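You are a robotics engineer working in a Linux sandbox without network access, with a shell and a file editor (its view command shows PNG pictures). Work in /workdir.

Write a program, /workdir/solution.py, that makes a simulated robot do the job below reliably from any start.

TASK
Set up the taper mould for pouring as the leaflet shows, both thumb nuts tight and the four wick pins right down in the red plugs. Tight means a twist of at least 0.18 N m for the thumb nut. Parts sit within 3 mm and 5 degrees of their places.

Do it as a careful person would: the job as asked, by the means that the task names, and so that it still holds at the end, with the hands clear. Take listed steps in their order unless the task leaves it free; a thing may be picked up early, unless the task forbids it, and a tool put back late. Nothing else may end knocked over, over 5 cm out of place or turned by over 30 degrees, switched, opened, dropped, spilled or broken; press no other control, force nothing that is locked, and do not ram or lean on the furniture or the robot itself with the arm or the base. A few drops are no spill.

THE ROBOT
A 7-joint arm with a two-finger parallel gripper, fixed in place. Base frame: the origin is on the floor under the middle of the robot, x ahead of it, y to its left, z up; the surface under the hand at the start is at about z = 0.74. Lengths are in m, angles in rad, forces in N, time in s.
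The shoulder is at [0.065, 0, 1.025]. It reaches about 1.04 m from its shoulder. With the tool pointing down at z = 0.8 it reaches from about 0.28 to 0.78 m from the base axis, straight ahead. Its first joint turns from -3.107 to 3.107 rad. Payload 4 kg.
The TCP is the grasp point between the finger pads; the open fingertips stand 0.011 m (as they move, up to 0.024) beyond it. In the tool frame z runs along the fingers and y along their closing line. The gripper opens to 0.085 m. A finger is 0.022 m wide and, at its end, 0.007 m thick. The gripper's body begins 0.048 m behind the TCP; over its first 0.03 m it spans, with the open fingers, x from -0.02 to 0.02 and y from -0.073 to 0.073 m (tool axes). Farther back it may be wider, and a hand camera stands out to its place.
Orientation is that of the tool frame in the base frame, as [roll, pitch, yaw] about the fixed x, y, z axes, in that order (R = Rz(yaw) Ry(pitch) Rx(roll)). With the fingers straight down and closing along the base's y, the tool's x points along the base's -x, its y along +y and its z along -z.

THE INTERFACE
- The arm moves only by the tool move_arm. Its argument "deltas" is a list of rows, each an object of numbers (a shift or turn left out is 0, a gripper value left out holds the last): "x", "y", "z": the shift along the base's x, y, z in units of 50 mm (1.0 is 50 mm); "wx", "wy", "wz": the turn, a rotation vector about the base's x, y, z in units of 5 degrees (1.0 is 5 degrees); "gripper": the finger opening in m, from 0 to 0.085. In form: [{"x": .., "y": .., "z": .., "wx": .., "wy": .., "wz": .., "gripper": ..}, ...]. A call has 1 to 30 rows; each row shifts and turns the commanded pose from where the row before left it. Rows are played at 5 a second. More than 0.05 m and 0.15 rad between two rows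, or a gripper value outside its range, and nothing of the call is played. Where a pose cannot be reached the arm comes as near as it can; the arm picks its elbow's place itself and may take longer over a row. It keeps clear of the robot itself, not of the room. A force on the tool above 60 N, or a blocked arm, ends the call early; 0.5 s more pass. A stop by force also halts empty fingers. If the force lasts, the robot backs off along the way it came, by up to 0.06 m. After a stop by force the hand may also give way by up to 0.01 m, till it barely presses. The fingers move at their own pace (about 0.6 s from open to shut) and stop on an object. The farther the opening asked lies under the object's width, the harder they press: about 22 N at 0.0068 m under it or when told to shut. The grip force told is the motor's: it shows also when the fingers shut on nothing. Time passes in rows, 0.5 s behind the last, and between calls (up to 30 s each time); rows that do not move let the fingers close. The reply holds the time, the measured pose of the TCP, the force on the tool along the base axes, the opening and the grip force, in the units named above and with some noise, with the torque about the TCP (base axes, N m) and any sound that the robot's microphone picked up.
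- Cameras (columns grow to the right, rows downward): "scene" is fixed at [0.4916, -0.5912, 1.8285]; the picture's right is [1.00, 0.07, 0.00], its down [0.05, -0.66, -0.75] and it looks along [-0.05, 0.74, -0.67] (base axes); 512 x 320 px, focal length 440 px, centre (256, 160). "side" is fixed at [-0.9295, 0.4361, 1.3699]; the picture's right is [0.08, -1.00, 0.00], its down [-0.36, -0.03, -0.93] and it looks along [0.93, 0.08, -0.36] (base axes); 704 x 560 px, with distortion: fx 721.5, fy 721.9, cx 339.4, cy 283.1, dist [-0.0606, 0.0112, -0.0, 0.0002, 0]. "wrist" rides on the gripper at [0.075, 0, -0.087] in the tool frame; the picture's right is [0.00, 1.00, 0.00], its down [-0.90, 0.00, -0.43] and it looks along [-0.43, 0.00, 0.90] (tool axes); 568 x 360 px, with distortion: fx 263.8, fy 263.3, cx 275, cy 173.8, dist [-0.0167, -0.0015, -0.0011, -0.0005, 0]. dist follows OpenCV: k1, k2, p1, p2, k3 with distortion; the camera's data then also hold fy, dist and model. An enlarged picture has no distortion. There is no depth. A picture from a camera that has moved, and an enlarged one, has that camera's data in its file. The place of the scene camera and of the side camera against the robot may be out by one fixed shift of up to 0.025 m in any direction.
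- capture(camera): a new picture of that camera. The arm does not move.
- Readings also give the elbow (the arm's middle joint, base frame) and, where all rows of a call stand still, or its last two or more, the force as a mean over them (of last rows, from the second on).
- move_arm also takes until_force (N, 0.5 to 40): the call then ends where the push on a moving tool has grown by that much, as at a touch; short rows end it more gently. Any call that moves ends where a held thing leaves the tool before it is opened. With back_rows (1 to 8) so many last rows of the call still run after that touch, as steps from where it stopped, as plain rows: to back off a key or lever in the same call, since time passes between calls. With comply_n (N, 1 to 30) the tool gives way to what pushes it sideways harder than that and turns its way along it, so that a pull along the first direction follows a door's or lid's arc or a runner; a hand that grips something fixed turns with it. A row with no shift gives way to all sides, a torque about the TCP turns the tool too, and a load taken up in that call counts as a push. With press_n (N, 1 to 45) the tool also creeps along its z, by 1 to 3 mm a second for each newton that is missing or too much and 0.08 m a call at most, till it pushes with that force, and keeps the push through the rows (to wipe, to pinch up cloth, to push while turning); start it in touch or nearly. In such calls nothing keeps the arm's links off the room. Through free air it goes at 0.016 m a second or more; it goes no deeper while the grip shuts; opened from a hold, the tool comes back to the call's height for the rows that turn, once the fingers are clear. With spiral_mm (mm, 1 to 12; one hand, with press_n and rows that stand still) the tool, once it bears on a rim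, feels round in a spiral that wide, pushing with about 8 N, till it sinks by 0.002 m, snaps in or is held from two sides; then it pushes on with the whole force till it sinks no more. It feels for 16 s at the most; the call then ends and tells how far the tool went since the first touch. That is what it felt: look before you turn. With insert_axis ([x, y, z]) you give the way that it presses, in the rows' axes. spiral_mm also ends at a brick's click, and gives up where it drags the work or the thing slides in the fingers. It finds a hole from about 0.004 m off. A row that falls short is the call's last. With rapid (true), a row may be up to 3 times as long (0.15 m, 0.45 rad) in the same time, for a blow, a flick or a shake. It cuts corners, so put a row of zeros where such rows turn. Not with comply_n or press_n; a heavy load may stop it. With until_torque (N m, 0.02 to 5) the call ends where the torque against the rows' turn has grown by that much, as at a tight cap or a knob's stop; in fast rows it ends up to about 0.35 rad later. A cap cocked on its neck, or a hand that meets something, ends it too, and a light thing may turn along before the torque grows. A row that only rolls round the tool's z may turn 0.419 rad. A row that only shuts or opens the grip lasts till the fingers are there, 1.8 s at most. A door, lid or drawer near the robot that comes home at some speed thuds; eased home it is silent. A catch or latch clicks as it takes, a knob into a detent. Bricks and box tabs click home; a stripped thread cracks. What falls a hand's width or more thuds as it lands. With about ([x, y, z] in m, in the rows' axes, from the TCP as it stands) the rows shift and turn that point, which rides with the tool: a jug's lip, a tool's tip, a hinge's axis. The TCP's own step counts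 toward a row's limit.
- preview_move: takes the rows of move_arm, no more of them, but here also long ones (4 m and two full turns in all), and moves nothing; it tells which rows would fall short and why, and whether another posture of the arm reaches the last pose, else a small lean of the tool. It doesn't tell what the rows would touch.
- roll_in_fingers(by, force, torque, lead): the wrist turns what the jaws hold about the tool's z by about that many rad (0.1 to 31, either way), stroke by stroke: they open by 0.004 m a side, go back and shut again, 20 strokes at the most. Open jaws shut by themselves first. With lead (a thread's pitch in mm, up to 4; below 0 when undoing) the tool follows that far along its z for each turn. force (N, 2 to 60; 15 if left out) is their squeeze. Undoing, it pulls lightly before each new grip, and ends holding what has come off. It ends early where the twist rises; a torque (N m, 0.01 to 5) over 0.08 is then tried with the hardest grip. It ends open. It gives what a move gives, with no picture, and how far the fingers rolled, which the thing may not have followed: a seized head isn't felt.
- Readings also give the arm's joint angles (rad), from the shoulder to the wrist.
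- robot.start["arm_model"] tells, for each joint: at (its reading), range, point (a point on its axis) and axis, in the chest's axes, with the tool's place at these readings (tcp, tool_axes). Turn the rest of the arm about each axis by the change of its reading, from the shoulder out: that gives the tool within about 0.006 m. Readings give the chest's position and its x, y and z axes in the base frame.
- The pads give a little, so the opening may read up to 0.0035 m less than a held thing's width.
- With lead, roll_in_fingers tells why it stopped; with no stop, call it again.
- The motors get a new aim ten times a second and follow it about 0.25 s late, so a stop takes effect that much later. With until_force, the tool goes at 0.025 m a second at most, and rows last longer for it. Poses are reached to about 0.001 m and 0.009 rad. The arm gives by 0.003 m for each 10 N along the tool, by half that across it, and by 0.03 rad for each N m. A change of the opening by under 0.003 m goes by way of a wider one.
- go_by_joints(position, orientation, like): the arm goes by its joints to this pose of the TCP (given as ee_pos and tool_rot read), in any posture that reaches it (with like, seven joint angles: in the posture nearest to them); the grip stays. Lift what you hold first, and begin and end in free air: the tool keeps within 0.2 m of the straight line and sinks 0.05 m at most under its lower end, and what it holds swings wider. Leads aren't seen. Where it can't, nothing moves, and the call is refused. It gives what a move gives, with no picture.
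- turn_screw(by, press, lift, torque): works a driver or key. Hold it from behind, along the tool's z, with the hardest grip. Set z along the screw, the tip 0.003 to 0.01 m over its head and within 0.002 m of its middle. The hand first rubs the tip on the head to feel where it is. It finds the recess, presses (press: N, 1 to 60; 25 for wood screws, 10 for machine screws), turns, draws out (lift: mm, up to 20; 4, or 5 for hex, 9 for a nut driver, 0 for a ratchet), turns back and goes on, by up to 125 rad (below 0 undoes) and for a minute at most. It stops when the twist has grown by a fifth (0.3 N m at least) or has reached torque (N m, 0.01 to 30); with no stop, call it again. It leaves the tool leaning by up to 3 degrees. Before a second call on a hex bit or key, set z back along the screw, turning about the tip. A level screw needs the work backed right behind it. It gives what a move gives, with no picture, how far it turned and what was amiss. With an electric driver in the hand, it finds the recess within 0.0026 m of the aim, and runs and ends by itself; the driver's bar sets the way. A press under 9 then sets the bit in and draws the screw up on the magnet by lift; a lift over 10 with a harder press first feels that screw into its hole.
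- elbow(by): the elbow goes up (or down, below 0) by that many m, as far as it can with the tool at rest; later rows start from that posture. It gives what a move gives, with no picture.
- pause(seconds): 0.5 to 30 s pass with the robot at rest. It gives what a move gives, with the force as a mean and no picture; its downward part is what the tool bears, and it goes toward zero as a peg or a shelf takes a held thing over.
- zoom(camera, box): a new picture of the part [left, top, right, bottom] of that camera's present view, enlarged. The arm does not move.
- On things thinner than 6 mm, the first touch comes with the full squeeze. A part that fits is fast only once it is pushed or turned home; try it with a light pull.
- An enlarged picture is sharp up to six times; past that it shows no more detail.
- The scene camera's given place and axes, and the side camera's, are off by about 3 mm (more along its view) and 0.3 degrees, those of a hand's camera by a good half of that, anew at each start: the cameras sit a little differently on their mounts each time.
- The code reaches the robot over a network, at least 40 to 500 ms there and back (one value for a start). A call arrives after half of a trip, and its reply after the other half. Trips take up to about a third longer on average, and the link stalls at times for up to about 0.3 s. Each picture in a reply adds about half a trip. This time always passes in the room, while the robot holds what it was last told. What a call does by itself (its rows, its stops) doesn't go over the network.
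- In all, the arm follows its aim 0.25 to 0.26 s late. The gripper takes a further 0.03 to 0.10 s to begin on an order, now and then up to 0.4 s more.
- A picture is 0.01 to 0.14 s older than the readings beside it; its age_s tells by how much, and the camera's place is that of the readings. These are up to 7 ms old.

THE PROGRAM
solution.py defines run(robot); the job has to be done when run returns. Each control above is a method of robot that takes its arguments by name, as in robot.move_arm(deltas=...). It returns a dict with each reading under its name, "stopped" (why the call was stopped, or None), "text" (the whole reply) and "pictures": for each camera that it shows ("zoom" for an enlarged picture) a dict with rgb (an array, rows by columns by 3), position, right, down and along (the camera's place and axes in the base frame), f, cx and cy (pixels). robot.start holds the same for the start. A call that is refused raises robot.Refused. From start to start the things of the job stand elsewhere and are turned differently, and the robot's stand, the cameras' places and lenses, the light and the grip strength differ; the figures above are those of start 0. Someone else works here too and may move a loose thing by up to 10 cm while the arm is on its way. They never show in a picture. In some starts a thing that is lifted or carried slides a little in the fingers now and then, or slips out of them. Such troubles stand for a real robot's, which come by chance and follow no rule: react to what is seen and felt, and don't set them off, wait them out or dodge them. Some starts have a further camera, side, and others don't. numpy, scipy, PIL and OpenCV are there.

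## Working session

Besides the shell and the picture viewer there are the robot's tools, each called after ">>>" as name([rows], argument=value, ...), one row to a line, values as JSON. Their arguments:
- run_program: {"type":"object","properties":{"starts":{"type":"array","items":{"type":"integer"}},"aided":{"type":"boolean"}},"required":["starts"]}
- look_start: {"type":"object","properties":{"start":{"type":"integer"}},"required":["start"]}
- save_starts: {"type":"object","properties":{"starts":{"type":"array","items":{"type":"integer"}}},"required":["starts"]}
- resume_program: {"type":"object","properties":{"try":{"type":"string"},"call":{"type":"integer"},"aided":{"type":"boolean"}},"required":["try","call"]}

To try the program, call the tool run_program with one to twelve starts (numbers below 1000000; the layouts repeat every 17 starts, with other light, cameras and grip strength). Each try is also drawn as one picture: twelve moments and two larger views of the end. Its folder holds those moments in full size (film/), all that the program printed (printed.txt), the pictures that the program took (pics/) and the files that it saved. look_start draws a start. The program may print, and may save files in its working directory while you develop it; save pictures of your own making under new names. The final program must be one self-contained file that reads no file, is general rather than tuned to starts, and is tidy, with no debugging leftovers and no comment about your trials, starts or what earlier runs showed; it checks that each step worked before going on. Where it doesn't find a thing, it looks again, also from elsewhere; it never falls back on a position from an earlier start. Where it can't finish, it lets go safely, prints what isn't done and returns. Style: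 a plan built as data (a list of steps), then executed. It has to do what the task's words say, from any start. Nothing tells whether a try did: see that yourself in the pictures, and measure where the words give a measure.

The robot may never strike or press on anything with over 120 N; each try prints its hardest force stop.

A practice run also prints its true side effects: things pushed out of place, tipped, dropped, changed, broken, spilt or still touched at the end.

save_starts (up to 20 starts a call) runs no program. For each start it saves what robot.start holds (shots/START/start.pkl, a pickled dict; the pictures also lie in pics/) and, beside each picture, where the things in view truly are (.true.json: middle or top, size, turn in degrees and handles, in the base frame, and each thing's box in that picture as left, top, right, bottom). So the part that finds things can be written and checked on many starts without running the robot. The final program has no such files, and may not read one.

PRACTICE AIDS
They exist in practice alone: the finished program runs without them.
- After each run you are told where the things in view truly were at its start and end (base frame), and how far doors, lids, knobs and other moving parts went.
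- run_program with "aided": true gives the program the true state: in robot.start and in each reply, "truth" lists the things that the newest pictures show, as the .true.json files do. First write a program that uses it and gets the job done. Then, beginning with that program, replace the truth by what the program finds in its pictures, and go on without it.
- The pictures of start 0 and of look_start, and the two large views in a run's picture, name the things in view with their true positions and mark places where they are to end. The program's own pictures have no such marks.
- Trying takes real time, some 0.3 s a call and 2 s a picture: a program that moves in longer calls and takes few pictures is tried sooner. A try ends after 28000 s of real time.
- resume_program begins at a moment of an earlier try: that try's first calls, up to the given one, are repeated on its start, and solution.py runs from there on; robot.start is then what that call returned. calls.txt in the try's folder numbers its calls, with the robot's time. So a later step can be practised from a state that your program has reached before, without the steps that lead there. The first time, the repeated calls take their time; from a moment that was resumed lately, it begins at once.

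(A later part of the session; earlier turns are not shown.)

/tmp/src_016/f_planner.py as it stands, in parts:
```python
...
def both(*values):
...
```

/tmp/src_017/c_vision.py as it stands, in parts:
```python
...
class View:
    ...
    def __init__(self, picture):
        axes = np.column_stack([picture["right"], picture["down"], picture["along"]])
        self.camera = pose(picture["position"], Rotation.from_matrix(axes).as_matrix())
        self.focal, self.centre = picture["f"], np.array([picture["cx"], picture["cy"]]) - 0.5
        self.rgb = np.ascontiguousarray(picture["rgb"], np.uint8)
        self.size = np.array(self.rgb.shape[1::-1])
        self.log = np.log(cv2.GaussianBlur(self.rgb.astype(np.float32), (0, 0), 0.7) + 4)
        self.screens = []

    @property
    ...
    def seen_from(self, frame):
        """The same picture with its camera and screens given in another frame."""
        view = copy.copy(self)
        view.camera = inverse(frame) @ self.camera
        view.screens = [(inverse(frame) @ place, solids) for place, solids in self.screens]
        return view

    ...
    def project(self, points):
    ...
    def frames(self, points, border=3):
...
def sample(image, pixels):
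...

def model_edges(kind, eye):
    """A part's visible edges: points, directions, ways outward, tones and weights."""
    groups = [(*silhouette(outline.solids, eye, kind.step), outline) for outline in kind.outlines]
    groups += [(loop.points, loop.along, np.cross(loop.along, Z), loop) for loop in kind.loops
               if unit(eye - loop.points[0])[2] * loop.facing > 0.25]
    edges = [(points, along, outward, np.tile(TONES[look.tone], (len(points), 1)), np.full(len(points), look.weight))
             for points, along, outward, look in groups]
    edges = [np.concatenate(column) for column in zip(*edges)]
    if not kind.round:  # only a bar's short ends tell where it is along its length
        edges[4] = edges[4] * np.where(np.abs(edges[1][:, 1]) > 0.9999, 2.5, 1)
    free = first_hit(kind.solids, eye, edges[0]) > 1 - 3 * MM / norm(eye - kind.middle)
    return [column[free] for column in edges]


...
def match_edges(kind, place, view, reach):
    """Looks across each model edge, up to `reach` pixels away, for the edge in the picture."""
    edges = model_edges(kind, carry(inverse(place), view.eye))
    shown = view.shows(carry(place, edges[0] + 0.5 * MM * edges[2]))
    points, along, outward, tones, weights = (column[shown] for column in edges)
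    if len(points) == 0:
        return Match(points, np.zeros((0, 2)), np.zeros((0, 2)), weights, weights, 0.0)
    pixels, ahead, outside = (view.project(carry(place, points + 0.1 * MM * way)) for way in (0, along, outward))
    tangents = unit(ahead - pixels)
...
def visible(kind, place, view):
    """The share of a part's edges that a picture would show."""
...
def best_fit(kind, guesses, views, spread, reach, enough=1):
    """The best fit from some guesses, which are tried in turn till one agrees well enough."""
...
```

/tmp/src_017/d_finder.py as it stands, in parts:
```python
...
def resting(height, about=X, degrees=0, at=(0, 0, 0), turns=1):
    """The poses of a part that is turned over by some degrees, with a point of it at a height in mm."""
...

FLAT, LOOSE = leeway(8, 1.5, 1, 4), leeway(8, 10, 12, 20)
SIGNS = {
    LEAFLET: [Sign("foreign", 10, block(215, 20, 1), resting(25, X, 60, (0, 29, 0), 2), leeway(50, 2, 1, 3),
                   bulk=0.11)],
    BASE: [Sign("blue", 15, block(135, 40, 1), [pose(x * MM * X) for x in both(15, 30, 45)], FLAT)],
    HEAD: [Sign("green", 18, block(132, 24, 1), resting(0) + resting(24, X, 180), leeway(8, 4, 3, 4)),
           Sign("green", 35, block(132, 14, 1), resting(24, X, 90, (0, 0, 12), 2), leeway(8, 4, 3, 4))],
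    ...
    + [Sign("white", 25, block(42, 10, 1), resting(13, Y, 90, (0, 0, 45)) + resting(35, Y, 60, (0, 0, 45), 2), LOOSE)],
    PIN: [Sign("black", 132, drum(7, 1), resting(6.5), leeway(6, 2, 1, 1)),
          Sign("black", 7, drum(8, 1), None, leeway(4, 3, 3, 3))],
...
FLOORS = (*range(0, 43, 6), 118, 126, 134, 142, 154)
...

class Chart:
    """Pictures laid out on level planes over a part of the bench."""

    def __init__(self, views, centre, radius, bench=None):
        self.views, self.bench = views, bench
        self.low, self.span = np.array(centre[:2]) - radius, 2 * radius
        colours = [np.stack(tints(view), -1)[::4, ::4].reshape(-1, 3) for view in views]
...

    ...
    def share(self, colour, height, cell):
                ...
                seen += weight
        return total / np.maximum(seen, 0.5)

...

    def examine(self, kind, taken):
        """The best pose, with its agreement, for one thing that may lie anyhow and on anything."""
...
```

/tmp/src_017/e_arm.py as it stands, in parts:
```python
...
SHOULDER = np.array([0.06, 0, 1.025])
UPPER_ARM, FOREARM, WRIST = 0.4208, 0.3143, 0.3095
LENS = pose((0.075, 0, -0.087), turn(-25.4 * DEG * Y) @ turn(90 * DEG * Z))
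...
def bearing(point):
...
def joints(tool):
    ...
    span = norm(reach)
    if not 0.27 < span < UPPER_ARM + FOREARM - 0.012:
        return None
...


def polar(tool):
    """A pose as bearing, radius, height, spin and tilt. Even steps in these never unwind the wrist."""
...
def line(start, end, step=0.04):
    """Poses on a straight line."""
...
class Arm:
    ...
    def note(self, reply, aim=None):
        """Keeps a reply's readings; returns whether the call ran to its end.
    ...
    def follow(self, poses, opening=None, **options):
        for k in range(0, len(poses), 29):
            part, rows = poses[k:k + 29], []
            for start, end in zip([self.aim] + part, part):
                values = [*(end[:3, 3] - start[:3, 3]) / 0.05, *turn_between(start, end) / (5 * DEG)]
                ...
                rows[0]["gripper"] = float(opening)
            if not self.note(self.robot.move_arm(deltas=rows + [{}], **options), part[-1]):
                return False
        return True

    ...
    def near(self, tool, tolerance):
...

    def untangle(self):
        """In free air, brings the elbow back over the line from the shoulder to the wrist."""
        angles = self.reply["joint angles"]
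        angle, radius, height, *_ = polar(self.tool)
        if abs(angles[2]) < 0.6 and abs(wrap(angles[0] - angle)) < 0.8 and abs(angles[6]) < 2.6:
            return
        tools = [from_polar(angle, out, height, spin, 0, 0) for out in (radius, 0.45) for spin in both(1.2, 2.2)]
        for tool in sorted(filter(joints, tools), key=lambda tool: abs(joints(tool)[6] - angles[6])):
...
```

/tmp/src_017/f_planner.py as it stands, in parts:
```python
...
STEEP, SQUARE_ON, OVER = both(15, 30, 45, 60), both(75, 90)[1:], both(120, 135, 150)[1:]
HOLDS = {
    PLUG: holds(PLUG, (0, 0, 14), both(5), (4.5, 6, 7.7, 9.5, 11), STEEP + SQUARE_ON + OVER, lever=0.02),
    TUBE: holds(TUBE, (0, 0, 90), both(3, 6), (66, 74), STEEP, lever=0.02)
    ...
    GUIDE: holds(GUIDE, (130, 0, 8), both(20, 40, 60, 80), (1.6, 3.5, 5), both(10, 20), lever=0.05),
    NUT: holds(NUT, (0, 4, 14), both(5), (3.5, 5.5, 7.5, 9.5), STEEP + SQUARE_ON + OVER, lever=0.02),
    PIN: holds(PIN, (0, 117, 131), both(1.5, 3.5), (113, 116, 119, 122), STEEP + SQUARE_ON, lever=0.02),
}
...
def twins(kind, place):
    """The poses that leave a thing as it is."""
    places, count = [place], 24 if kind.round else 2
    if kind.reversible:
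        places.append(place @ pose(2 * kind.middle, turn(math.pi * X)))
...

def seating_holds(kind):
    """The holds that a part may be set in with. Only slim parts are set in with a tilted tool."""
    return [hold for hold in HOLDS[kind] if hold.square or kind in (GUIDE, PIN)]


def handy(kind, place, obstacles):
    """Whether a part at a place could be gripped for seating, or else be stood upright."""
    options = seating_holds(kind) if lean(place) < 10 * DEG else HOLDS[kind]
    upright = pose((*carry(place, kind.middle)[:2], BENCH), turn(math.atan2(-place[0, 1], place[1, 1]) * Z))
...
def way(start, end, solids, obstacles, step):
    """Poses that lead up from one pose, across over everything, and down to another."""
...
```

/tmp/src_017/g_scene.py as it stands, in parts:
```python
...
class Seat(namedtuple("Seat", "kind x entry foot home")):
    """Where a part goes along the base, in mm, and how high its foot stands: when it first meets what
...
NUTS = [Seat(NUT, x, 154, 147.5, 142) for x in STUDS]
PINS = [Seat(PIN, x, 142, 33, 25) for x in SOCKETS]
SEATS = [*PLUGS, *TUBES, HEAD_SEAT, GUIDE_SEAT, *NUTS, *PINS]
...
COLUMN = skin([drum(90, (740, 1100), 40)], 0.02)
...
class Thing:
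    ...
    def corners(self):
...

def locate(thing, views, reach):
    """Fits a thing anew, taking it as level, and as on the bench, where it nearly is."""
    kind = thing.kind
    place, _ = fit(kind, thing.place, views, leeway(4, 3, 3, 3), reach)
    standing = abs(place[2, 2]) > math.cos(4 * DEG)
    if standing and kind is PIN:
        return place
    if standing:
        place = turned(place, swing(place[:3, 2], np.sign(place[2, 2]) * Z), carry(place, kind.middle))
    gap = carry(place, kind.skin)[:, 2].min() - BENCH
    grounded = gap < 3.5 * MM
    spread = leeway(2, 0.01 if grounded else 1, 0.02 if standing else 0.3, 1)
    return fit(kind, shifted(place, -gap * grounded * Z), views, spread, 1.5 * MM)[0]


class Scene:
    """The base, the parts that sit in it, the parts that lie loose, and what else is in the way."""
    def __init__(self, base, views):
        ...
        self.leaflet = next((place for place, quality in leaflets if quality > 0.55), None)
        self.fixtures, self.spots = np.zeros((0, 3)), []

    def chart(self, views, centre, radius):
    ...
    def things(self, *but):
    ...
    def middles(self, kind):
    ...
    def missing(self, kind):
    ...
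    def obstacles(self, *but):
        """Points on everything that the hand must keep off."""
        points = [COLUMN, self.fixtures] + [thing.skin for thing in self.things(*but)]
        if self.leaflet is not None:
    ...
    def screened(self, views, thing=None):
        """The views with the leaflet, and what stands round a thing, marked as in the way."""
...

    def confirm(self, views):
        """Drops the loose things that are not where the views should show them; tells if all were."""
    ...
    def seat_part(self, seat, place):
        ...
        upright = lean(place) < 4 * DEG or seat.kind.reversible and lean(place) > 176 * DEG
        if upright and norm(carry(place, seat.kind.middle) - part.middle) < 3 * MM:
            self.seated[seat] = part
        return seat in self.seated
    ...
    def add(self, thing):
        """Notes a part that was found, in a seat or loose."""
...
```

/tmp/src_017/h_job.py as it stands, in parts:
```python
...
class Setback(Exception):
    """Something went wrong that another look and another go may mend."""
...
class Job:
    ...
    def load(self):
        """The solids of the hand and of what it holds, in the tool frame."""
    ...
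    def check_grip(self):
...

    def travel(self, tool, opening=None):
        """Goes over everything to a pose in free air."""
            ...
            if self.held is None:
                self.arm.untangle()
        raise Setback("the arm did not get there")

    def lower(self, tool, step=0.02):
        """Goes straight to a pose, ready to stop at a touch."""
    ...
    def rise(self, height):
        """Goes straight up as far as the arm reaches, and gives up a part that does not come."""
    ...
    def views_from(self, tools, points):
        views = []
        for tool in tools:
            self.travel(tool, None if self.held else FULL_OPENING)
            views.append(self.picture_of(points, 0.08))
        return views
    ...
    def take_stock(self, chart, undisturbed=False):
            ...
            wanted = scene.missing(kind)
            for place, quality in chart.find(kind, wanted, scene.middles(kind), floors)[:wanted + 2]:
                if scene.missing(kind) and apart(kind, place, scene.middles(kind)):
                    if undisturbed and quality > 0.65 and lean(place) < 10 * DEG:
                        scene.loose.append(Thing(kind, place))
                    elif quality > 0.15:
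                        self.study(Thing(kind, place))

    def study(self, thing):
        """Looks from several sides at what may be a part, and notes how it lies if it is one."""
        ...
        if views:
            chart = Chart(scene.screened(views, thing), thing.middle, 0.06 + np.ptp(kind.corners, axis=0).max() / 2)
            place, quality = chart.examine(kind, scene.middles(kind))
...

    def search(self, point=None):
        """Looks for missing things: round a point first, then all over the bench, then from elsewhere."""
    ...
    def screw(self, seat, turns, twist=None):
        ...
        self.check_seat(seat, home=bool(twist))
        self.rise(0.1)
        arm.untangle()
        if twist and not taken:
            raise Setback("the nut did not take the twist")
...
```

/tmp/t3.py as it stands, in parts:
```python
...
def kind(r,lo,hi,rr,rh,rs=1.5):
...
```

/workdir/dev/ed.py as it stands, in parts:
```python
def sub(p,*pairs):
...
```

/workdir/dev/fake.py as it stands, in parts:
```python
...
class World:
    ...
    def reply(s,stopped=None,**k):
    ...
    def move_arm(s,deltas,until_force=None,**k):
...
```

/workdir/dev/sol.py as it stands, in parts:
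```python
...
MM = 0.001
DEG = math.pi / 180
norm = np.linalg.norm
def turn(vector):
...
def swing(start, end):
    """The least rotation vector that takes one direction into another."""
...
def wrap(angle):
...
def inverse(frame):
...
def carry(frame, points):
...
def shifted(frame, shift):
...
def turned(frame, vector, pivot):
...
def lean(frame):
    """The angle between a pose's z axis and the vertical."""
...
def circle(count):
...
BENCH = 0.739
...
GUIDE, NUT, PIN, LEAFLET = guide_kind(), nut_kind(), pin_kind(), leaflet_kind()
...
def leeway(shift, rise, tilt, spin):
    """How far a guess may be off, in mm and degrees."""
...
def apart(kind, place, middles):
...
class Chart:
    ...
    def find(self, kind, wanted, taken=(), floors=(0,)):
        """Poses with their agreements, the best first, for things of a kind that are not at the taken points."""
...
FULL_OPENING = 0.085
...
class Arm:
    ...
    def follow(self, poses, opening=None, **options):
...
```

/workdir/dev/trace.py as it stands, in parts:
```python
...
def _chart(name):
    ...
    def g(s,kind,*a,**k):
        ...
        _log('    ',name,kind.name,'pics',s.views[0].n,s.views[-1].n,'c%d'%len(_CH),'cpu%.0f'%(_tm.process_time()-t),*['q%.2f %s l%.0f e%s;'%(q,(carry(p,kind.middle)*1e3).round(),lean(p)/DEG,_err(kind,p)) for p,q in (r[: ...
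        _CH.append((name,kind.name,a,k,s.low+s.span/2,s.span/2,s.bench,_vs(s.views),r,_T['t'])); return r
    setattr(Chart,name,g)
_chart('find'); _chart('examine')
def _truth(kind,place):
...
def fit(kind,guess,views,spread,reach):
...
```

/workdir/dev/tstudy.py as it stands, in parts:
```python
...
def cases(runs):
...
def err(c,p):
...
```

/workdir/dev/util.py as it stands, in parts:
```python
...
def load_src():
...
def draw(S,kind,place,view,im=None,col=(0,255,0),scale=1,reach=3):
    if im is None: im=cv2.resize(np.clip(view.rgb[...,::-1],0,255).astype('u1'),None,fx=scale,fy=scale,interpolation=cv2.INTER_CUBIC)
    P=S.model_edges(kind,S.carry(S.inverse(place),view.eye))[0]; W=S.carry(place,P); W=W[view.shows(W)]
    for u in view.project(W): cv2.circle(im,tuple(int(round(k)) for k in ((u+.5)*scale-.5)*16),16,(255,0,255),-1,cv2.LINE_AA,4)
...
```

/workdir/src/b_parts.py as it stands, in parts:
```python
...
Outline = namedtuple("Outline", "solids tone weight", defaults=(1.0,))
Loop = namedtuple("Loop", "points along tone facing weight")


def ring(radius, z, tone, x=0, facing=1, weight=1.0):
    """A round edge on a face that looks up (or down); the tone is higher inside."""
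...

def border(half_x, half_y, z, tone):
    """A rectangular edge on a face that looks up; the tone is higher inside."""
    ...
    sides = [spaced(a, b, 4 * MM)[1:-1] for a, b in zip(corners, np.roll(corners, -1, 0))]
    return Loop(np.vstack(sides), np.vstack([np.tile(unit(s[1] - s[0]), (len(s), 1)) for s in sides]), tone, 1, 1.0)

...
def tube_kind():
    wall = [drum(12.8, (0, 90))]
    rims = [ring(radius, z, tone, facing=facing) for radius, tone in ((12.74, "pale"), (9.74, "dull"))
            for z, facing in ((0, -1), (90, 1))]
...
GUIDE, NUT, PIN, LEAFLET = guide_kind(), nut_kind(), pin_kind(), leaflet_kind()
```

```bash
cd /workdir/dev && python3 - <<'E'
from ed import sub
sub('b_parts.py',
('''Loop = namedtuple("Loop", "points along tone facing weight")
''','''Loop = namedtuple("Loop", "points along tone facing weight mirror", defaults=(1, 1.0, False))
'''),
(('def ring(','def border'),'''def ring(radius, z, tone, x=0, **more):
    """A round edge on a face that looks up (or down); the tone is higher inside.

    A face that is a `mirror` has its tone only while it shows the ceiling.
    """
    rim = circle(min(48, max(14, round(4 * radius))))
    return Loop((rim * radius + x * X + z * Z) * MM, np.cross(Z, rim), tone, **more)


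'''),
('for s in sides]), tone, 1, 1.0)','for s in sides]), tone)'),
('ring(radius, z, tone, facing=facing) for','ring(radius, z, tone, facing=facing, mirror=True) for'),
)
sub('c_vision.py',
('''        self.screens = []
''','''        self.up, self.screens = Z, []
'''),
('''        view.camera = inverse(frame) @ self.camera
''','''        view.camera, view.up = inverse(frame) @ self.camera, self.up @ frame[:3, :3]
'''),
('''def model_edges(kind, eye):
    """A part's visible edges: points, directions, ways outward, tones and weights."""
''','''def model_edges(kind, place, view):
    """A part's visible edges in its own frame: points, directions, ways outward, tones and weights."""
    eye, upright = carry(inverse(place), view.eye), abs(view.up @ place[:3, 2]) > 0.85
'''),
('''loop.facing > 0.25]''','''loop.facing > 0.25 and (upright or not loop.mirror)]'''),
('edges = model_edges(kind, carry(inverse(place), view.eye))','edges = model_edges(kind, place, view)'),
('model_edges(kind, carry(inverse(place), view.eye))','model_edges(kind, place, view)'),
)
sub('d_finder.py',
('resting(6.5), leeway','resting(RACK_FLOOR), leeway'),
('''FLAT, LOOSE =''','''RACK_FLOOR = 6.5
FLAT, LOOSE ='''),
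('''class Chart:
    """Pictures laid out on level planes over a part of the bench."""

    def __init__(self, views, centre, radius, bench=None):
        self.views, self.bench = views, bench
''','''def up_to_tip(place, view):
    """A held pin's pose, swung about its knob till its tip is where a picture shows the shank to end; or None.

    Pose and view are in the tool frame, where the pin can swing about y alone.
    """
    knob = carry(place, PIN.middle)
    shank = place[:3, 3] - knob
    arc = np.stack([turn(angle * DEG * Y) @ shank for angle in np.arange(-14, 14, 0.15)])
    tips = knob + arc + np.arange(-5, 5.1, 0.25)[:, None, None] * MM * Y
    left, right, *inside = (sample(view.log, view.project(tips + aside * MM * Y)) for aside in (-2.6, 2.6, -0.8, 0, 0.8))
    ridge = norm([inside - left, inside - right], axis=-1).min(0).mean(0)
    plain = (norm(left - right, axis=-1) < 0.3) & view.frames(tips)
    scores = np.cumsum(plain * (np.minimum(ridge, 0.3) - 0.15), axis=1).max(0)
    end = scores.argmax()
    if scores[end] < 1:
        return None
    side = (plain * np.minimum(ridge, 1))[:, max(0, end - 40):end].sum(1).argmax()
    return turned(place, swing(shank, tips[side, end] - knob), knob)


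class Chart:
    """Pictures laid out on level planes over a part of the bench. A `quorum` of them should show each place."""

    def __init__(self, views, centre, radius, bench=None, quorum=0.5):
        self.views, self.bench, self.quorum = views, bench, quorum
'''),
('np.maximum(seen, 0.5)','np.maximum(seen, self.quorum)'),
(('    def examine(',None),'''    def examine(self, kind, guess, likely):
        """The best `likely` pose, with its agreement, for a thing near a guess that may lie anyhow and on anything."""
        def starts():
            yield [guess]
            for sign in SIGNS[kind]:
                patches = [patch for floor in FLOORS for patch in self.patches(sign, floor, ())[:1]]
                for _, frame in sorted(patches, key=lambda patch: -patch[0])[:2]:
                    yield self.guesses(sign, frame)

        best = (None, 0.0)
        for guesses in starts():
            place, quality = best_fit(kind, guesses, self.views, LOOSE, 9 * MM)
            tipped = [turned(place, angle * DEG * axis, carry(place, kind.middle))
                      for angle in (0, 12, 30) for axis in circle(4 if angle else 1) @ place[:3, :3].T]
            for place, quality in (place, quality), best_fit(kind, tipped, self.views, LOOSE, 7 * MM, 0.8):
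                shown = sum(visible(kind, place, view) > 0.4 for view in self.views)
                if quality > best[1] and shown >= 2 and likely(place):
                    best = (place, quality)
            if best[1] > 0.8:
                break
        return best

'''))
sub('e_arm.py',
('''UPPER_ARM, FOREARM''' + ''', WRIST = ''','''MAST = np.array([-0.12, 0])
UPPER_ARM, FOREARM, WRIST = '''),
('''    if not 0.27 < span < UPPER_ARM + FOREARM - 0.012:''','''    if not 0.3 < span < UPPER_ARM + FOREARM - 0.012 or norm(wrist[:2] - MAST) < 0.3:'''),
('''        for k in range(0, len(poses), 29):
            part, rows = poses[k:k + 29], []
''','''        """Moves through some poses; tells if it came to their end."""
        while poses:
            poses = line(self.aim, poses[0], 0.048) + poses[1:]
            part, poses, rows = poses[:29], poses[29:], []
'''),
('''            if not self.note(self.robot.move_arm(deltas=rows + [{}], **options), part[-1]):
''','''            ran = self.note(self.robot.move_arm(deltas=rows + [{}], **options), part[-1])
            if not ran or not self.near(part[-1], 0.015):
'''),
('''    def untangle(self):
        """In free air, brings the elbow back over the line from the shoulder to the wrist."""
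        angles = self.reply["joint angles"]
        angle, radius, height, *_ = polar(self.tool)
        if abs(angles[2]) < 0.6 and abs(wrap(angles[0] - angle)) < 0.8 and abs(angles[6]) < 2.6:
            return
''','''    def tangled(self):
        angles = self.reply["joint angles"]
        return abs(angles[2]) > 0.6 or abs(wrap(angles[0] - bearing(self.tool[:3, 3]))) > 0.8 or abs(angles[6]) > 2.6

    def untangle(self):
        """In free air, points the tool down and brings the elbow over the line from the shoulder to the wrist."""
        angles = self.reply["joint angles"]
        angle, radius, height, *_ = polar(self.tool)
'''))
sub('f_planner.py',
('''    """The poses that leave a thing as it is."""
    places, count = [place], 24 if kind.round else 2
''','''    """The poses that leave a thing as it is. An upright pin is held along or across what it stands in."""
    places, count = [place], 4 if kind is PIN and lean(place) < DEG else 24 if kind.round else 2
'''),
('(0, 117, 131), both(1.5, 3.5), (113, 116, 119, 122), STEEP + SQUARE_ON, lever=0.02)','(0, 115, 130), both(1.5, 3.5), (113, 116, 119, 122), PIN_ANGLES, lever=0.02)'),
('''HOLDS = {''','''PIN_ANGLES = (0, 15, 30, 45)
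HOLDS = {'''),
)
E
cd /workdir; sed -i 's/P=S.model_edges(kind,S.carry(S.inverse(place),view.eye))\[0\]/P=S.model_edges(kind,place,view)[0]/' dev/util.py
python3 - <<'E'
import sys; sys.path.insert(0,'/workdir/dev')
from util import *
S=load_src(); from sol import *
for h in HOLDS[PIN][::6]: print(np.round(inverse(h.tool)[:3,3]*1e3),h.cost,h.square)
E
```

```text
[   0.00    0.00  138.00] 2.220446049250313e-16 True
[ -2.00   0.00 144.00] 0.646428571428572 False
[ -4.00   0.00 138.00] 0.1750000000000002 False
[   4.00    0.00  144.00] 0.7464285714285721 False
[  28.00    0.00  134.00] 0.07500000000000022 False
[  32.00    0.00  139.00] 0.646428571428572 False
[  33.00    0.00  133.00] 0.1750000000000002 False
[  59.00    0.00  128.00] 0.5714285714285721 False
[  58.00    0.00  122.00] 0.07500000000000022 False
[  56.00    0.00  129.00] 1.0321428571428561 False
[  80.00    0.00  105.00] 0.5714285714285721 False
[  83.00    0.00  110.00] 0.932142857142856 False
[  77.00    0.00  107.00] 1.460714285714287 False
[  87.00    0.00  106.00] 0.3178571428571432 False
```

```bash
cd /workdir/dev && python3 - <<'E'
from ed import sub
sub('f_planner.py',
('PIN_ANGLES, lever','STEEP + SQUARE_ON + OVER, lever'),
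('''PIN_ANGLES = (0, 15, 30, 45)
''',''),
('(3.5, 5.5, 7.5, 9.5), STEEP','(3.5, 5.5, 7.5, 10.5), STEEP'),
(('def seating_holds','def handy'),'''def seating_holds(kind):
    """The holds that a part may be set in with: square ones, or for a pin any that keep its tip in view."""
    if kind is PIN:
        return [hold for hold in HOLDS[kind] if -0.01 < inverse(hold.tool)[0, 3] < 0.09 and hold.tool[2, 2] < -0.6]
    return [hold for hold in HOLDS[kind] if hold.square or kind is GUIDE]


'''))
sub('g_scene.py',
('Seat(PIN, x, 142, 33, 25)','Seat(PIN, x, 142, 33, 26.5)'),
(('def locate(','class Scene'),'''def locate(thing, views, reach):
    """Fits a thing anew, taking it as level, and as on the bench or in its rack, where it nearly is."""
    kind = thing.kind
    place, _ = fit(kind, thing.place, views, leeway(4, 2, 1.5, 3), reach)
    standing = max(abs(place[2, 2]), abs(thing.place[2, 2])) > math.cos(4 * DEG)
    if standing:
        place = turned(place, swing(place[:3, 2], np.sign(place[2, 2]) * Z), carry(place, kind.middle))
    gap = carry(place, kind.skin)[:, 2].min() - BENCH - (standing and kind is PIN) * RACK_FLOOR * MM
    grounded = gap < 3.5 * MM
    spread = leeway(2, 0.01 if grounded else 1, 0.02 if standing else 0.3, 1)
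    return fit(kind, shifted(place, -gap * grounded * Z), views, spread, 1.5 * MM)[0]


'''),
('''        self.fixtures, self.spots = np.zeros((0, 3)), []
''','''        self.fixtures, self.spots, self.shunned = np.zeros((0, 3)), [], []
'''),
('''        points = [COLUMN, self.fixtures] + [thing.skin''','''        points = [COLUMN, self.fixtures, *self.shunned] + [thing.skin'''),
('''    def confirm(self, views):''','''    def likely(self, thing):
        """Whether a further part could lie so: borne by something, and not inside anything."""
        others = [*self.things(), *([Thing(LEAFLET, self.leaflet)] if self.leaflet is not None else [])]
        gaps = [min(thing.gap(other), other.gap(thing)) for other in others]
        borne = -8 * MM < thing.corners[:, 2].min() - BENCH < 0.045 or min(gaps[:len(self.things())]) < 8 * MM
        hollow = thing.kind is PIN or abs(thing.place[2, 2]) > 0.98
        return borne and (hollow or min(gaps) > -7 * MM) and apart(thing.kind, thing.place, self.middles(thing.kind))

    def confirm(self, views):'''),
('''        if upright and norm(carry(place, seat.kind.middle) - part.middle) < 3 * MM:
''','''        offset = carry(place, seat.kind.middle) - part.middle
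        if upright and norm(offset[:2]) < 3 * MM and -5 * MM < offset[2] < 3 * MM:
'''))
sub('h_job.py',
(('    def travel(','    def lower('),'''    def head_for(self, tool, opening=None):
        """Goes over everything toward a pose in free air; tells if it got there."""
        obstacles = self.scene.obstacles() if self.scene else COLUMN
        self.arm.follow(way(self.arm.tool, tool, self.load(), obstacles, 0.03 if self.held else 0.044), opening)
        self.check_grip()
        return self.arm.near(tool, 6 * MM)

    def travel(self, tool, opening=None):
        """Goes over everything to a pose in free air, if need be from a fresh posture."""
        if not self.head_for(tool, opening):
            self.rise(0.08)
            self.arm.untangle()
            if not self.head_for(tool, opening):
                raise Setback("the arm did not get there")

'''),
('''        for tool in tools:
            self.travel(tool, None if self.held else FULL_OPENING)
''','''        for tool in tools:
            self.head_for(tool, None if self.held else FULL_OPENING)
'''),
('''        arm.untangle()
        place, views = self.find_base''','''        if arm.tangled():
            arm.untangle()
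        place, views = self.find_base'''),
('''            for place, quality in chart.find(kind, wanted, scene.middles(kind), floors)[:wanted + 2]:
                if scene.missing(kind) and apart(kind, place, scene.middles(kind)):
                    if undisturbed and quality > 0.65 and lean(place) < 10 * DEG:
                        scene.loose.append(Thing(kind, place))
                    elif quality > 0.15:
                        self.study(Thing(kind, place))
''','''            looks = wanted + 2
            for place, quality in chart.find(kind, wanted, scene.middles(kind), floors):
                if scene.missing(kind) and looks and quality > 0.15 and scene.likely(Thing(kind, place)):
                    if undisturbed and quality > 0.65 and lean(place) < 10 * DEG:
                        scene.loose.append(Thing(kind, place))
                    else:
                        self.study(Thing(kind, place))
                        looks -= 1
'''),
(('''            chart = Chart(scene.screened(views, thing)''','    def search('),'''            radius = 0.06 + np.ptp(kind.corners, axis=0).max() / 2
            chart = Chart(scene.screened(views, thing), thing.middle, radius, quorum=0.7 * len(views))
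            place, quality = chart.examine(kind, thing.place, lambda place: scene.likely(Thing(kind, place)))
            if quality > 0.6:
                scene.add(Thing(kind, place))

'''),
('''        self.rise(0.1)
        arm.untangle()
''','''        if arm.tangled():
            self.rise(0.1)
            arm.untangle()
'''),
)
E
sed -i "s/_chart('find'); _chart('examine')/_chart('find'); _chart('examine')/; s/_CH.append((name,kind.name,a,k,/_CH.append((name,kind.name,[x for x in a if not callable(x)],k,/" trace.py
cat > /tmp/t8.py <<'E'
import sys; sys.path.insert(0,'/workdir/dev')
from tstudy import *
seen=set()
for run,i,c,g,q0 in cases(['017_start'+s for s in sys.argv[1].split(',')]):
    key=(run,tuple((carry(g,c['kind'].middle)/0.02).round()))
    if key in seen: continue
    seen.add(key)
    V=c['views'](); k=c['kind']; t=time.time()
    ch=Chart(V,c['centre'],c['radius'],quorum=0.7*len(V)); p,q=ch.examine(k,g,lambda p:True)
    print(run[-3:],'c%d'%i,k.name,'guess q%.2f l%.0f'%(q0,lean(g)/DEG),err(c,g),(carry(g,k.middle)*1e3).round().astype(int),'| new q%.2f'%q,*(('l%.0f'%(lean(p)/DEG),err(c,p),'low%.0f'%((carry(p,k.corners)[:,2].min()-BENCH)*1e3)) if p is not None else ()),'t%.0f'%(time.time()-t),flush=True)
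E
cd /workdir; python3 -c "
import sys; sys.path.insert(0,'dev')
from util import *; load_src()"; (python3 /tmp/t8.py 103,104,105,106,107,111 > /tmp/a.txt & python3 /tmp/t8.py 113,114,115,116,117,118 > /tmp/b.txt; wait) 2>&1 | tail; cat /tmp/a.txt /tmp/b.txt
```

```text
Still running in the background as job /tmp/bash_jobs.1000/c6aba97dee28 (pid 6523).
```

```bash
cd /workdir; wc -l src/*.py dev/*.py; cat /tmp/a.txt /tmp/b.txt 2>/dev/null | tail -120; ps aux | grep t8 | head
```

```text
   153 src/a_geometry.py
   109 src/b_parts.py
   234 src/c_vision.py
   231 src/d_finder.py
   207 src/e_arm.py
   223 src/f_planner.py
   201 src/g_scene.py
   543 src/h_job.py
    46 dev/collect1.py
    29 dev/collect2.py
    32 dev/dims.py
    63 dev/dims2.py
     7 dev/ed.py
    60 dev/exp1.py
    22 dev/exp2.py
    20 dev/exp3.py
   167 dev/fake.py
    18 dev/leaf.py
    39 dev/lib0.py
    24 dev/lint.py
    44 dev/meas.py
    13 dev/mont.py
    20 dev/pinset.py
    38 dev/rebias.py
     8 dev/show.py
    11 dev/showc.py
  1901 dev/sol.py
    15 dev/stat.py
    22 dev/tfind.py
    15 dev/tplan.py
    95 dev/trace.py
    20 dev/tstudy.py
    70 dev/util.py
    14 dev/vfit.py
     8 dev/vmask.py
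  4722 total
103 c9 plug guess q0.94 l0 (2, 0) [ 476  367  745] | new q0.81 l2 (1, 0) low0 t3
103 c11 pin guess q0.92 l82 (6, 87) [ 454 -419  745] | new q0.85 l88 (1, 87) low1 t1
103 c12 pin guess q0.89 l89 (2, 87) [ 455 -225  746] | new q0.90 l88 (1, 87) low-0 t1
103 c20 pin guess q0.90 l131 (42, 87) [ 422  232  746] | new q0.71 l87 (2, 87) low-1 t18
103 c21 pin guess q0.37 l1 (90, 87) [ 434  242  868] | new q0.87 l87 (1, 87) low-0 t8
103 c23 pin guess q0.87 l131 (43, 87) [ 395  360  747] | new q0.87 l89 (2, 87) low1 t4
104 c8 pin guess q0.49 l1 (3, 1) [545 -68 867] | new q0.77 l2 (2, 1) low6 t32
104 c10 plug guess q0.91 l1 (2, 0) [ 491  484  745] | new q0.88 l0 (1, 0) low1 t1
104 c12 pin guess q0.81 l85 (3, 87) [428 -38 746] | new q0.85 l88 (1, 87) low1 t1
104 c13 pin guess q0.80 l89 (2, 87) [ 446  226  745] | new q0.72 l88 (1, 87) low0 t23
105 c9 pin guess q0.88 l88 (1, 87) [ 345 -193  746] | new q0.68 l88 (1, 87) low1 t22
105 c10 pin guess q0.81 l100 (12, 87) [ 409 -255  745] | new q0.87 l88 (0, 87) low0 t1
105 c11 pin guess q0.62 l77 (13, 87) [ 352 -196  770] | new q0.80 l87 (1, 87) low0 t12
105 c13 pin guess q0.78 l123 (87, 0) [ 496   85  746] | new q0.16 l123 (78, 0) low4 t16
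105 c14 pin guess q0.45 l0 (115, 0) [ 517   24  869] | new q0.79 l2 (2, 0) low26 t31
105 c16 pin guess q0.94 l88 (2, 87) [ 392  236  744] | new q0.48 l87 (1, 87) low0 t7
105 c17 pin guess q0.45 l0 (109, 87) [ 440 -234  868] | new q0.93 l88 (0, 87) low1 t9
105 c20 pin guess q0.59 l14 (70, 0) [ 518   21  880] | new q0.86 l0 (1, 0) low26 t14
105 c21 pin guess q0.58 l1 (22, 0) [ 444   32  868] | new q0.93 l2 (2, 0) low27 t9
105 c28 pin guess q0.49 l129 (117, 0) [ 510   11  747] | new q0.00 t15
105 c32 pin guess q0.71 l0 (22, 0) [ 446   22  868] | new q0.94 l1 (2, 0) low27 t10
105 c33 pin guess q0.41 l0 (72, 0) [ 514   50  868] | new q0.39 l4 (77, 0) low3 t27
105 c42 pin guess q0.70 l0 (24, 0) [ 351    8  869] | new q0.94 l1 (1, 0) low27 t9
105 c43 pin guess q0.52 l126 (92, 0) [356 -36 747] | new q0.36 l98 (113, 0) low-3 t9
106 c9 pin guess q0.82 l108 (18, 87) [ 577  183  744] | new q0.90 l87 (2, 87) low-2 t3
106 c11 pin guess q0.97 l85 (5, 87) [ 205  472  744] | new q0.81 l88 (1, 87) low-0 t1
106 c12 pin guess q0.96 l85 (5, 87) [  81  544  745] | new q0.82 l88 (1, 87) low0 t1
106 c51 pin guess q0.50 l125 (115, 0) [ 513  446  748] | new q0.52 l115 (116, 0) low7 t9
107 c7 tube guess q0.94 l57 (2, 58) [ 610  433  774] | new q0.92 l58 (1, 58) low1 t1
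107 c8 tube guess q0.87 l59 (512, 58) [811 -39 772] | new q0.30 l93 (516, 58) low22 t6
107 c9 tube guess q0.33 l65 (501, 58) [655 -67 747] | new q0.62 l90 (503, 58) low-2 t15
107 c11 pin guess q0.65 l1 (5, 1) [ 547 -206  865] | new q0.88 l1 (1, 1) low6 t1
107 c12 pin guess q0.43 l88 (664, 1) [ 630  541  747] | new q0.45 l122 (558, 1) low9 t17
107 c13 pin guess q0.40 l96 (558, 1) [ 657  539  747] | new q0.31 l110 (553, 1) low13 t17
107 c17 pin guess q0.65 l1 (3, 1) [ 561 -109  866] | new q0.83 l2 (1, 1) low6 t3
107 c21 tube guess q0.89 l1 (3, 0) [ 348  400  782] | new q0.94 l0 (1, 0) low-0 t1
107 c23 tube guess q0.90 l62 (350, 0) [793 -39 776] | new q0.00 t6
107 c27 pin guess q0.42 l0 (229, 1) [ 512  164  868] | new q0.44 l112 (199, 1) low21 t26
107 c36 tube guess q0.44 l94 (298, 0) [652 -88 750] | new q0.55 l90 (299, 0) low-3 t16
107 c44 pin guess q0.28 l0 (271, 1) [288 -99 868] | new q0.23 l4 (292, 1) low12 t8
107 c46 tube guess q0.63 l87 (201, 0) [ 682   68  771] | new q0.42 l89 (208, 0) low26 t14
107 c47 tube guess q0.35 l85 (274, 0) [648 -64 763] | new q0.56 l90 (321, 0) low-3 t17
107 c48 tube guess q0.34 l77 (253, 0) [693  -5 772] | new q0.53 l89 (284, 0) low-3 t14
111 c9 tube guess q0.89 l0 (3, 0) [ 265  754  782] | new q0.92 l0 (1, 0) low-0 t1
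111 c11 pin guess q0.91 l85 (5, 87) [ 470  125  745] | new q0.90 l87 (1, 87) low-0 t1
111 c12 pin guess q0.70 l116 (114, 87) [ 252  420  747] | new q0.87 l88 (1, 87) low1 t11
111 c14 pin guess q0.91 l86 (3, 87) [ 346  456  745] | new q0.71 l87 (1, 87) low0 t19
111 c15 pin guess q0.78 l112 (23, 87) [ 250  421  746] | new q0.87 l88 (1, 87) low1 t3
113 c9 plug guess q0.94 l0 (2, 0) [-45 613 746] | new q0.91 l1 (1, 0) low1 t1
113 c11 pin guess q0.94 l86 (3, 87) [ 349  311  745] | new q0.79 l87 (1, 87) low-0 t19
114 c8 pin guess q0.62 l1 (4, 1) [558 -83 865] | new q0.86 l3 (2, 1) low7 t1
114 c10 plug guess q0.93 l1 (2, 0) [ 409  306  746] | new q0.92 l1 (1, 0) low0 t1
114 c12 pin guess q0.97 l86 (2, 87) [ 386  124  747] | new q0.88 l87 (1, 87) low0 t1
114 c13 pin guess q0.94 l87 (2, 87) [ 371  324  746] | new q0.89 l88 (1, 87) low0 t1
114 c25 pin guess q0.75 l0 (21, 0) [ 510   73  868] | new q0.94 l2 (3, 0) low27 t9
114 c26 pin guess q0.44 l0 (43, 0) [ 527   45  868] | new q0.86 l1 (1, 0) low27 t15
114 c27 pin guess q0.34 l1 (70, 0) [ 497  190  868] | new q0.50 l0 (74, 0) low3 t30
114 c32 pin guess q0.42 l1 (72, 0) [ 529  192  868] | new q0.50 l6 (71, 0) low5 t28
114 c48 pin guess q0.75 l0 (22, 0) [ 510   73  868] | new q0.88 l2 (2, 0) low27 t9
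115 c9 pin guess q1.00 l75 (13, 87) [ 439 -285  769] | new q0.95 l88 (1, 87) low1 t1
115 c10 pin guess q0.98 l85 (3, 87) [ 574   42  746] | new q0.69 l87 (1, 87) low-1 t18
115 c13 pin guess q0.84 l100 (12, 87) [ 427 -285  746] | new q0.72 l88 (1, 87) low1 t17
116 c9 plug guess q0.89 l0 (3, 0) [  55  788  745] | new q0.85 l0 (1, 0) low1 t1
116 c17 tube guess q0.58 l92 (174, 75) [ 377  648  742] | new q0.26 l82 (174, 75) low-13 t6
117 c7 tube guess q0.96 l89 (2, 90) [ 550  184  751] | new q0.95 l90 (1, 90) low0 t1
117 c8 tube guess q0.46 l92 (200, 0) [ 642 -192  748] | new q0.41 l91 (257, 0) low-5 t12
117 c11 tube guess q0.61 l76 (442, 0) [ 301 -388  913] | new q0.18 l87 (437, 0) low157 t8
117 c12 tube guess q0.52 l89 (422, 0) [ 637 -299  749] | new q0.55 l90 (424, 0) low-4 t15
117 c14 tube guess q0.77 l93 (580, 0) [ 323 -537  757] | new q0.28 l95 (587, 0) low-3 t7
117 c15 tube guess q0.36 l75 (420, 0) [ 636 -298  754] | new q0.43 l96 (423, 0) low-6 t16
117 c16 tube guess q0.22 l52 (280, 0) [ 644 -123  772] | new q0.53 l90 (325, 0) low-2 t17
117 c22 tube guess q0.39 l93 (616, 0) [ 875 -366  751] | new q0.47 l90 (644, 0) low37 t11
117 c24 tube guess q0.70 l88 (280, 90) [693 -54 774] | new q0.59 l90 (285, 90) low24 t15
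117 c25 tube guess q0.58 l91 (227, 90) [ 682    0  770] | new q0.41 l88 (214, 90) low21 t15
117 c30 tube guess q0.18 l67 (417, 0) [ 633 -299  774] | new q0.46 l95 (370, 0) low-5 t16
117 c32 tube guess q0.71 l87 (255, 90) [685 -32 761] | new q0.46 l81 (270, 90) low24 t14
117 c33 tube guess q0.47 l94 (288, 0) [ 645 -126  748] | new q0.53 l90 (332, 0) low-3 t16
117 c34 tube guess q0.41 l96 (370, 0) [ 639 -237  751] | new q0.51 l101 (373, 0) low-13 t16
117 c36 tube guess q0.74 l93 (571, 0) [ 320 -530  780] | new q0.25 l90 (585, 0) low15 t7
117 c40 tube guess q0.40 l87 (566, 0) [ 301 -518  888] | new q0.22 l90 (574, 0) low131 t8
117 c43 tube guess q0.25 l60 (299, 0) [ 645 -146  761] | new q0.52 l90 (337, 0) low-4 t16
117 c46 tube guess q0.99 l61 (374, 90) [ 772 -116  773] | new q0.54 l97 (360, 0) low-2 t12
117 c63 tube guess q0.55 l89 (212, 90) [ 680   20  774] | new q0.37 l90 (212, 90) low22 t14
117 c70 tube guess q1.00 l61 (370, 90) [ 763 -117  775] | new q0.53 l76 (362, 0) low4 t13
117 c73 tube guess q0.44 l91 (302, 0) [ 644 -146  747] | new q0.49 l90 (303, 0) low-3 t16
117 c77 tube guess q0.26 l62 (292, 0) [ 642 -142  776] | new q0.58 l90 (289, 0) low-3 t16
117 c84 tube guess q0.28 l95 (287, 0) [ 644 -127  753] | new q0.40 l92 (288, 0) low1 t15
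117 c99 tube guess q0.90 l75 (540, 0) [ 326 -491  909] | new q0.14 l41 (543, 0) low125 t8
117 c100 tube guess q0.49 l65 (607, 0) [ 721 -460  910] | new q0.13 l66 (609, 0) low141 t8
117 c101 tube guess q0.48 l63 (564, 0) [ 333 -525  799] | new q0.17 l71 (566, 0) low33 t8
117 c142 tube guess q0.49 l96 (378, 0) [ 274 -322  889] | new q0.21 l89 (386, 0) low135 t8
118 c8 pin guess q0.64 l1 (2, 1) [563 -73 868] | new q0.68 l1 (2, 1) low6 t30
118 c9 pin guess q0.42 l90 (507, 1) [ 627  485  746] | new q0.35 l125 (481, 1) low-3 t15
118 c10 pin guess q0.39 l117 (515, 1) [ 657  485  748] | new q0.37 l126 (505, 1) low-1 t17
118 c14 pin guess q0.88 l84 (5, 87) [ 390 -156  746] | new q0.80 l88 (0, 87) low1 t1
118 c16 pin guess q0.85 l91 (1, 89) [ 454 -116  745] | new q0.72 l89 (2, 89) low1 t14
118 c18 pin guess q0.52 l127 (253, 87) [ 571  159  739] | new q0.59 l100 (205, 87) low134 t26
118 c19 pin guess q0.51 l111 (156, 87) [ 326  167  743] | new q0.21 l103 (124, 89) low24 t14
agent     6670  0.0  0.0   4320  2632 ?        S    03:33   0:00 grep t8
```

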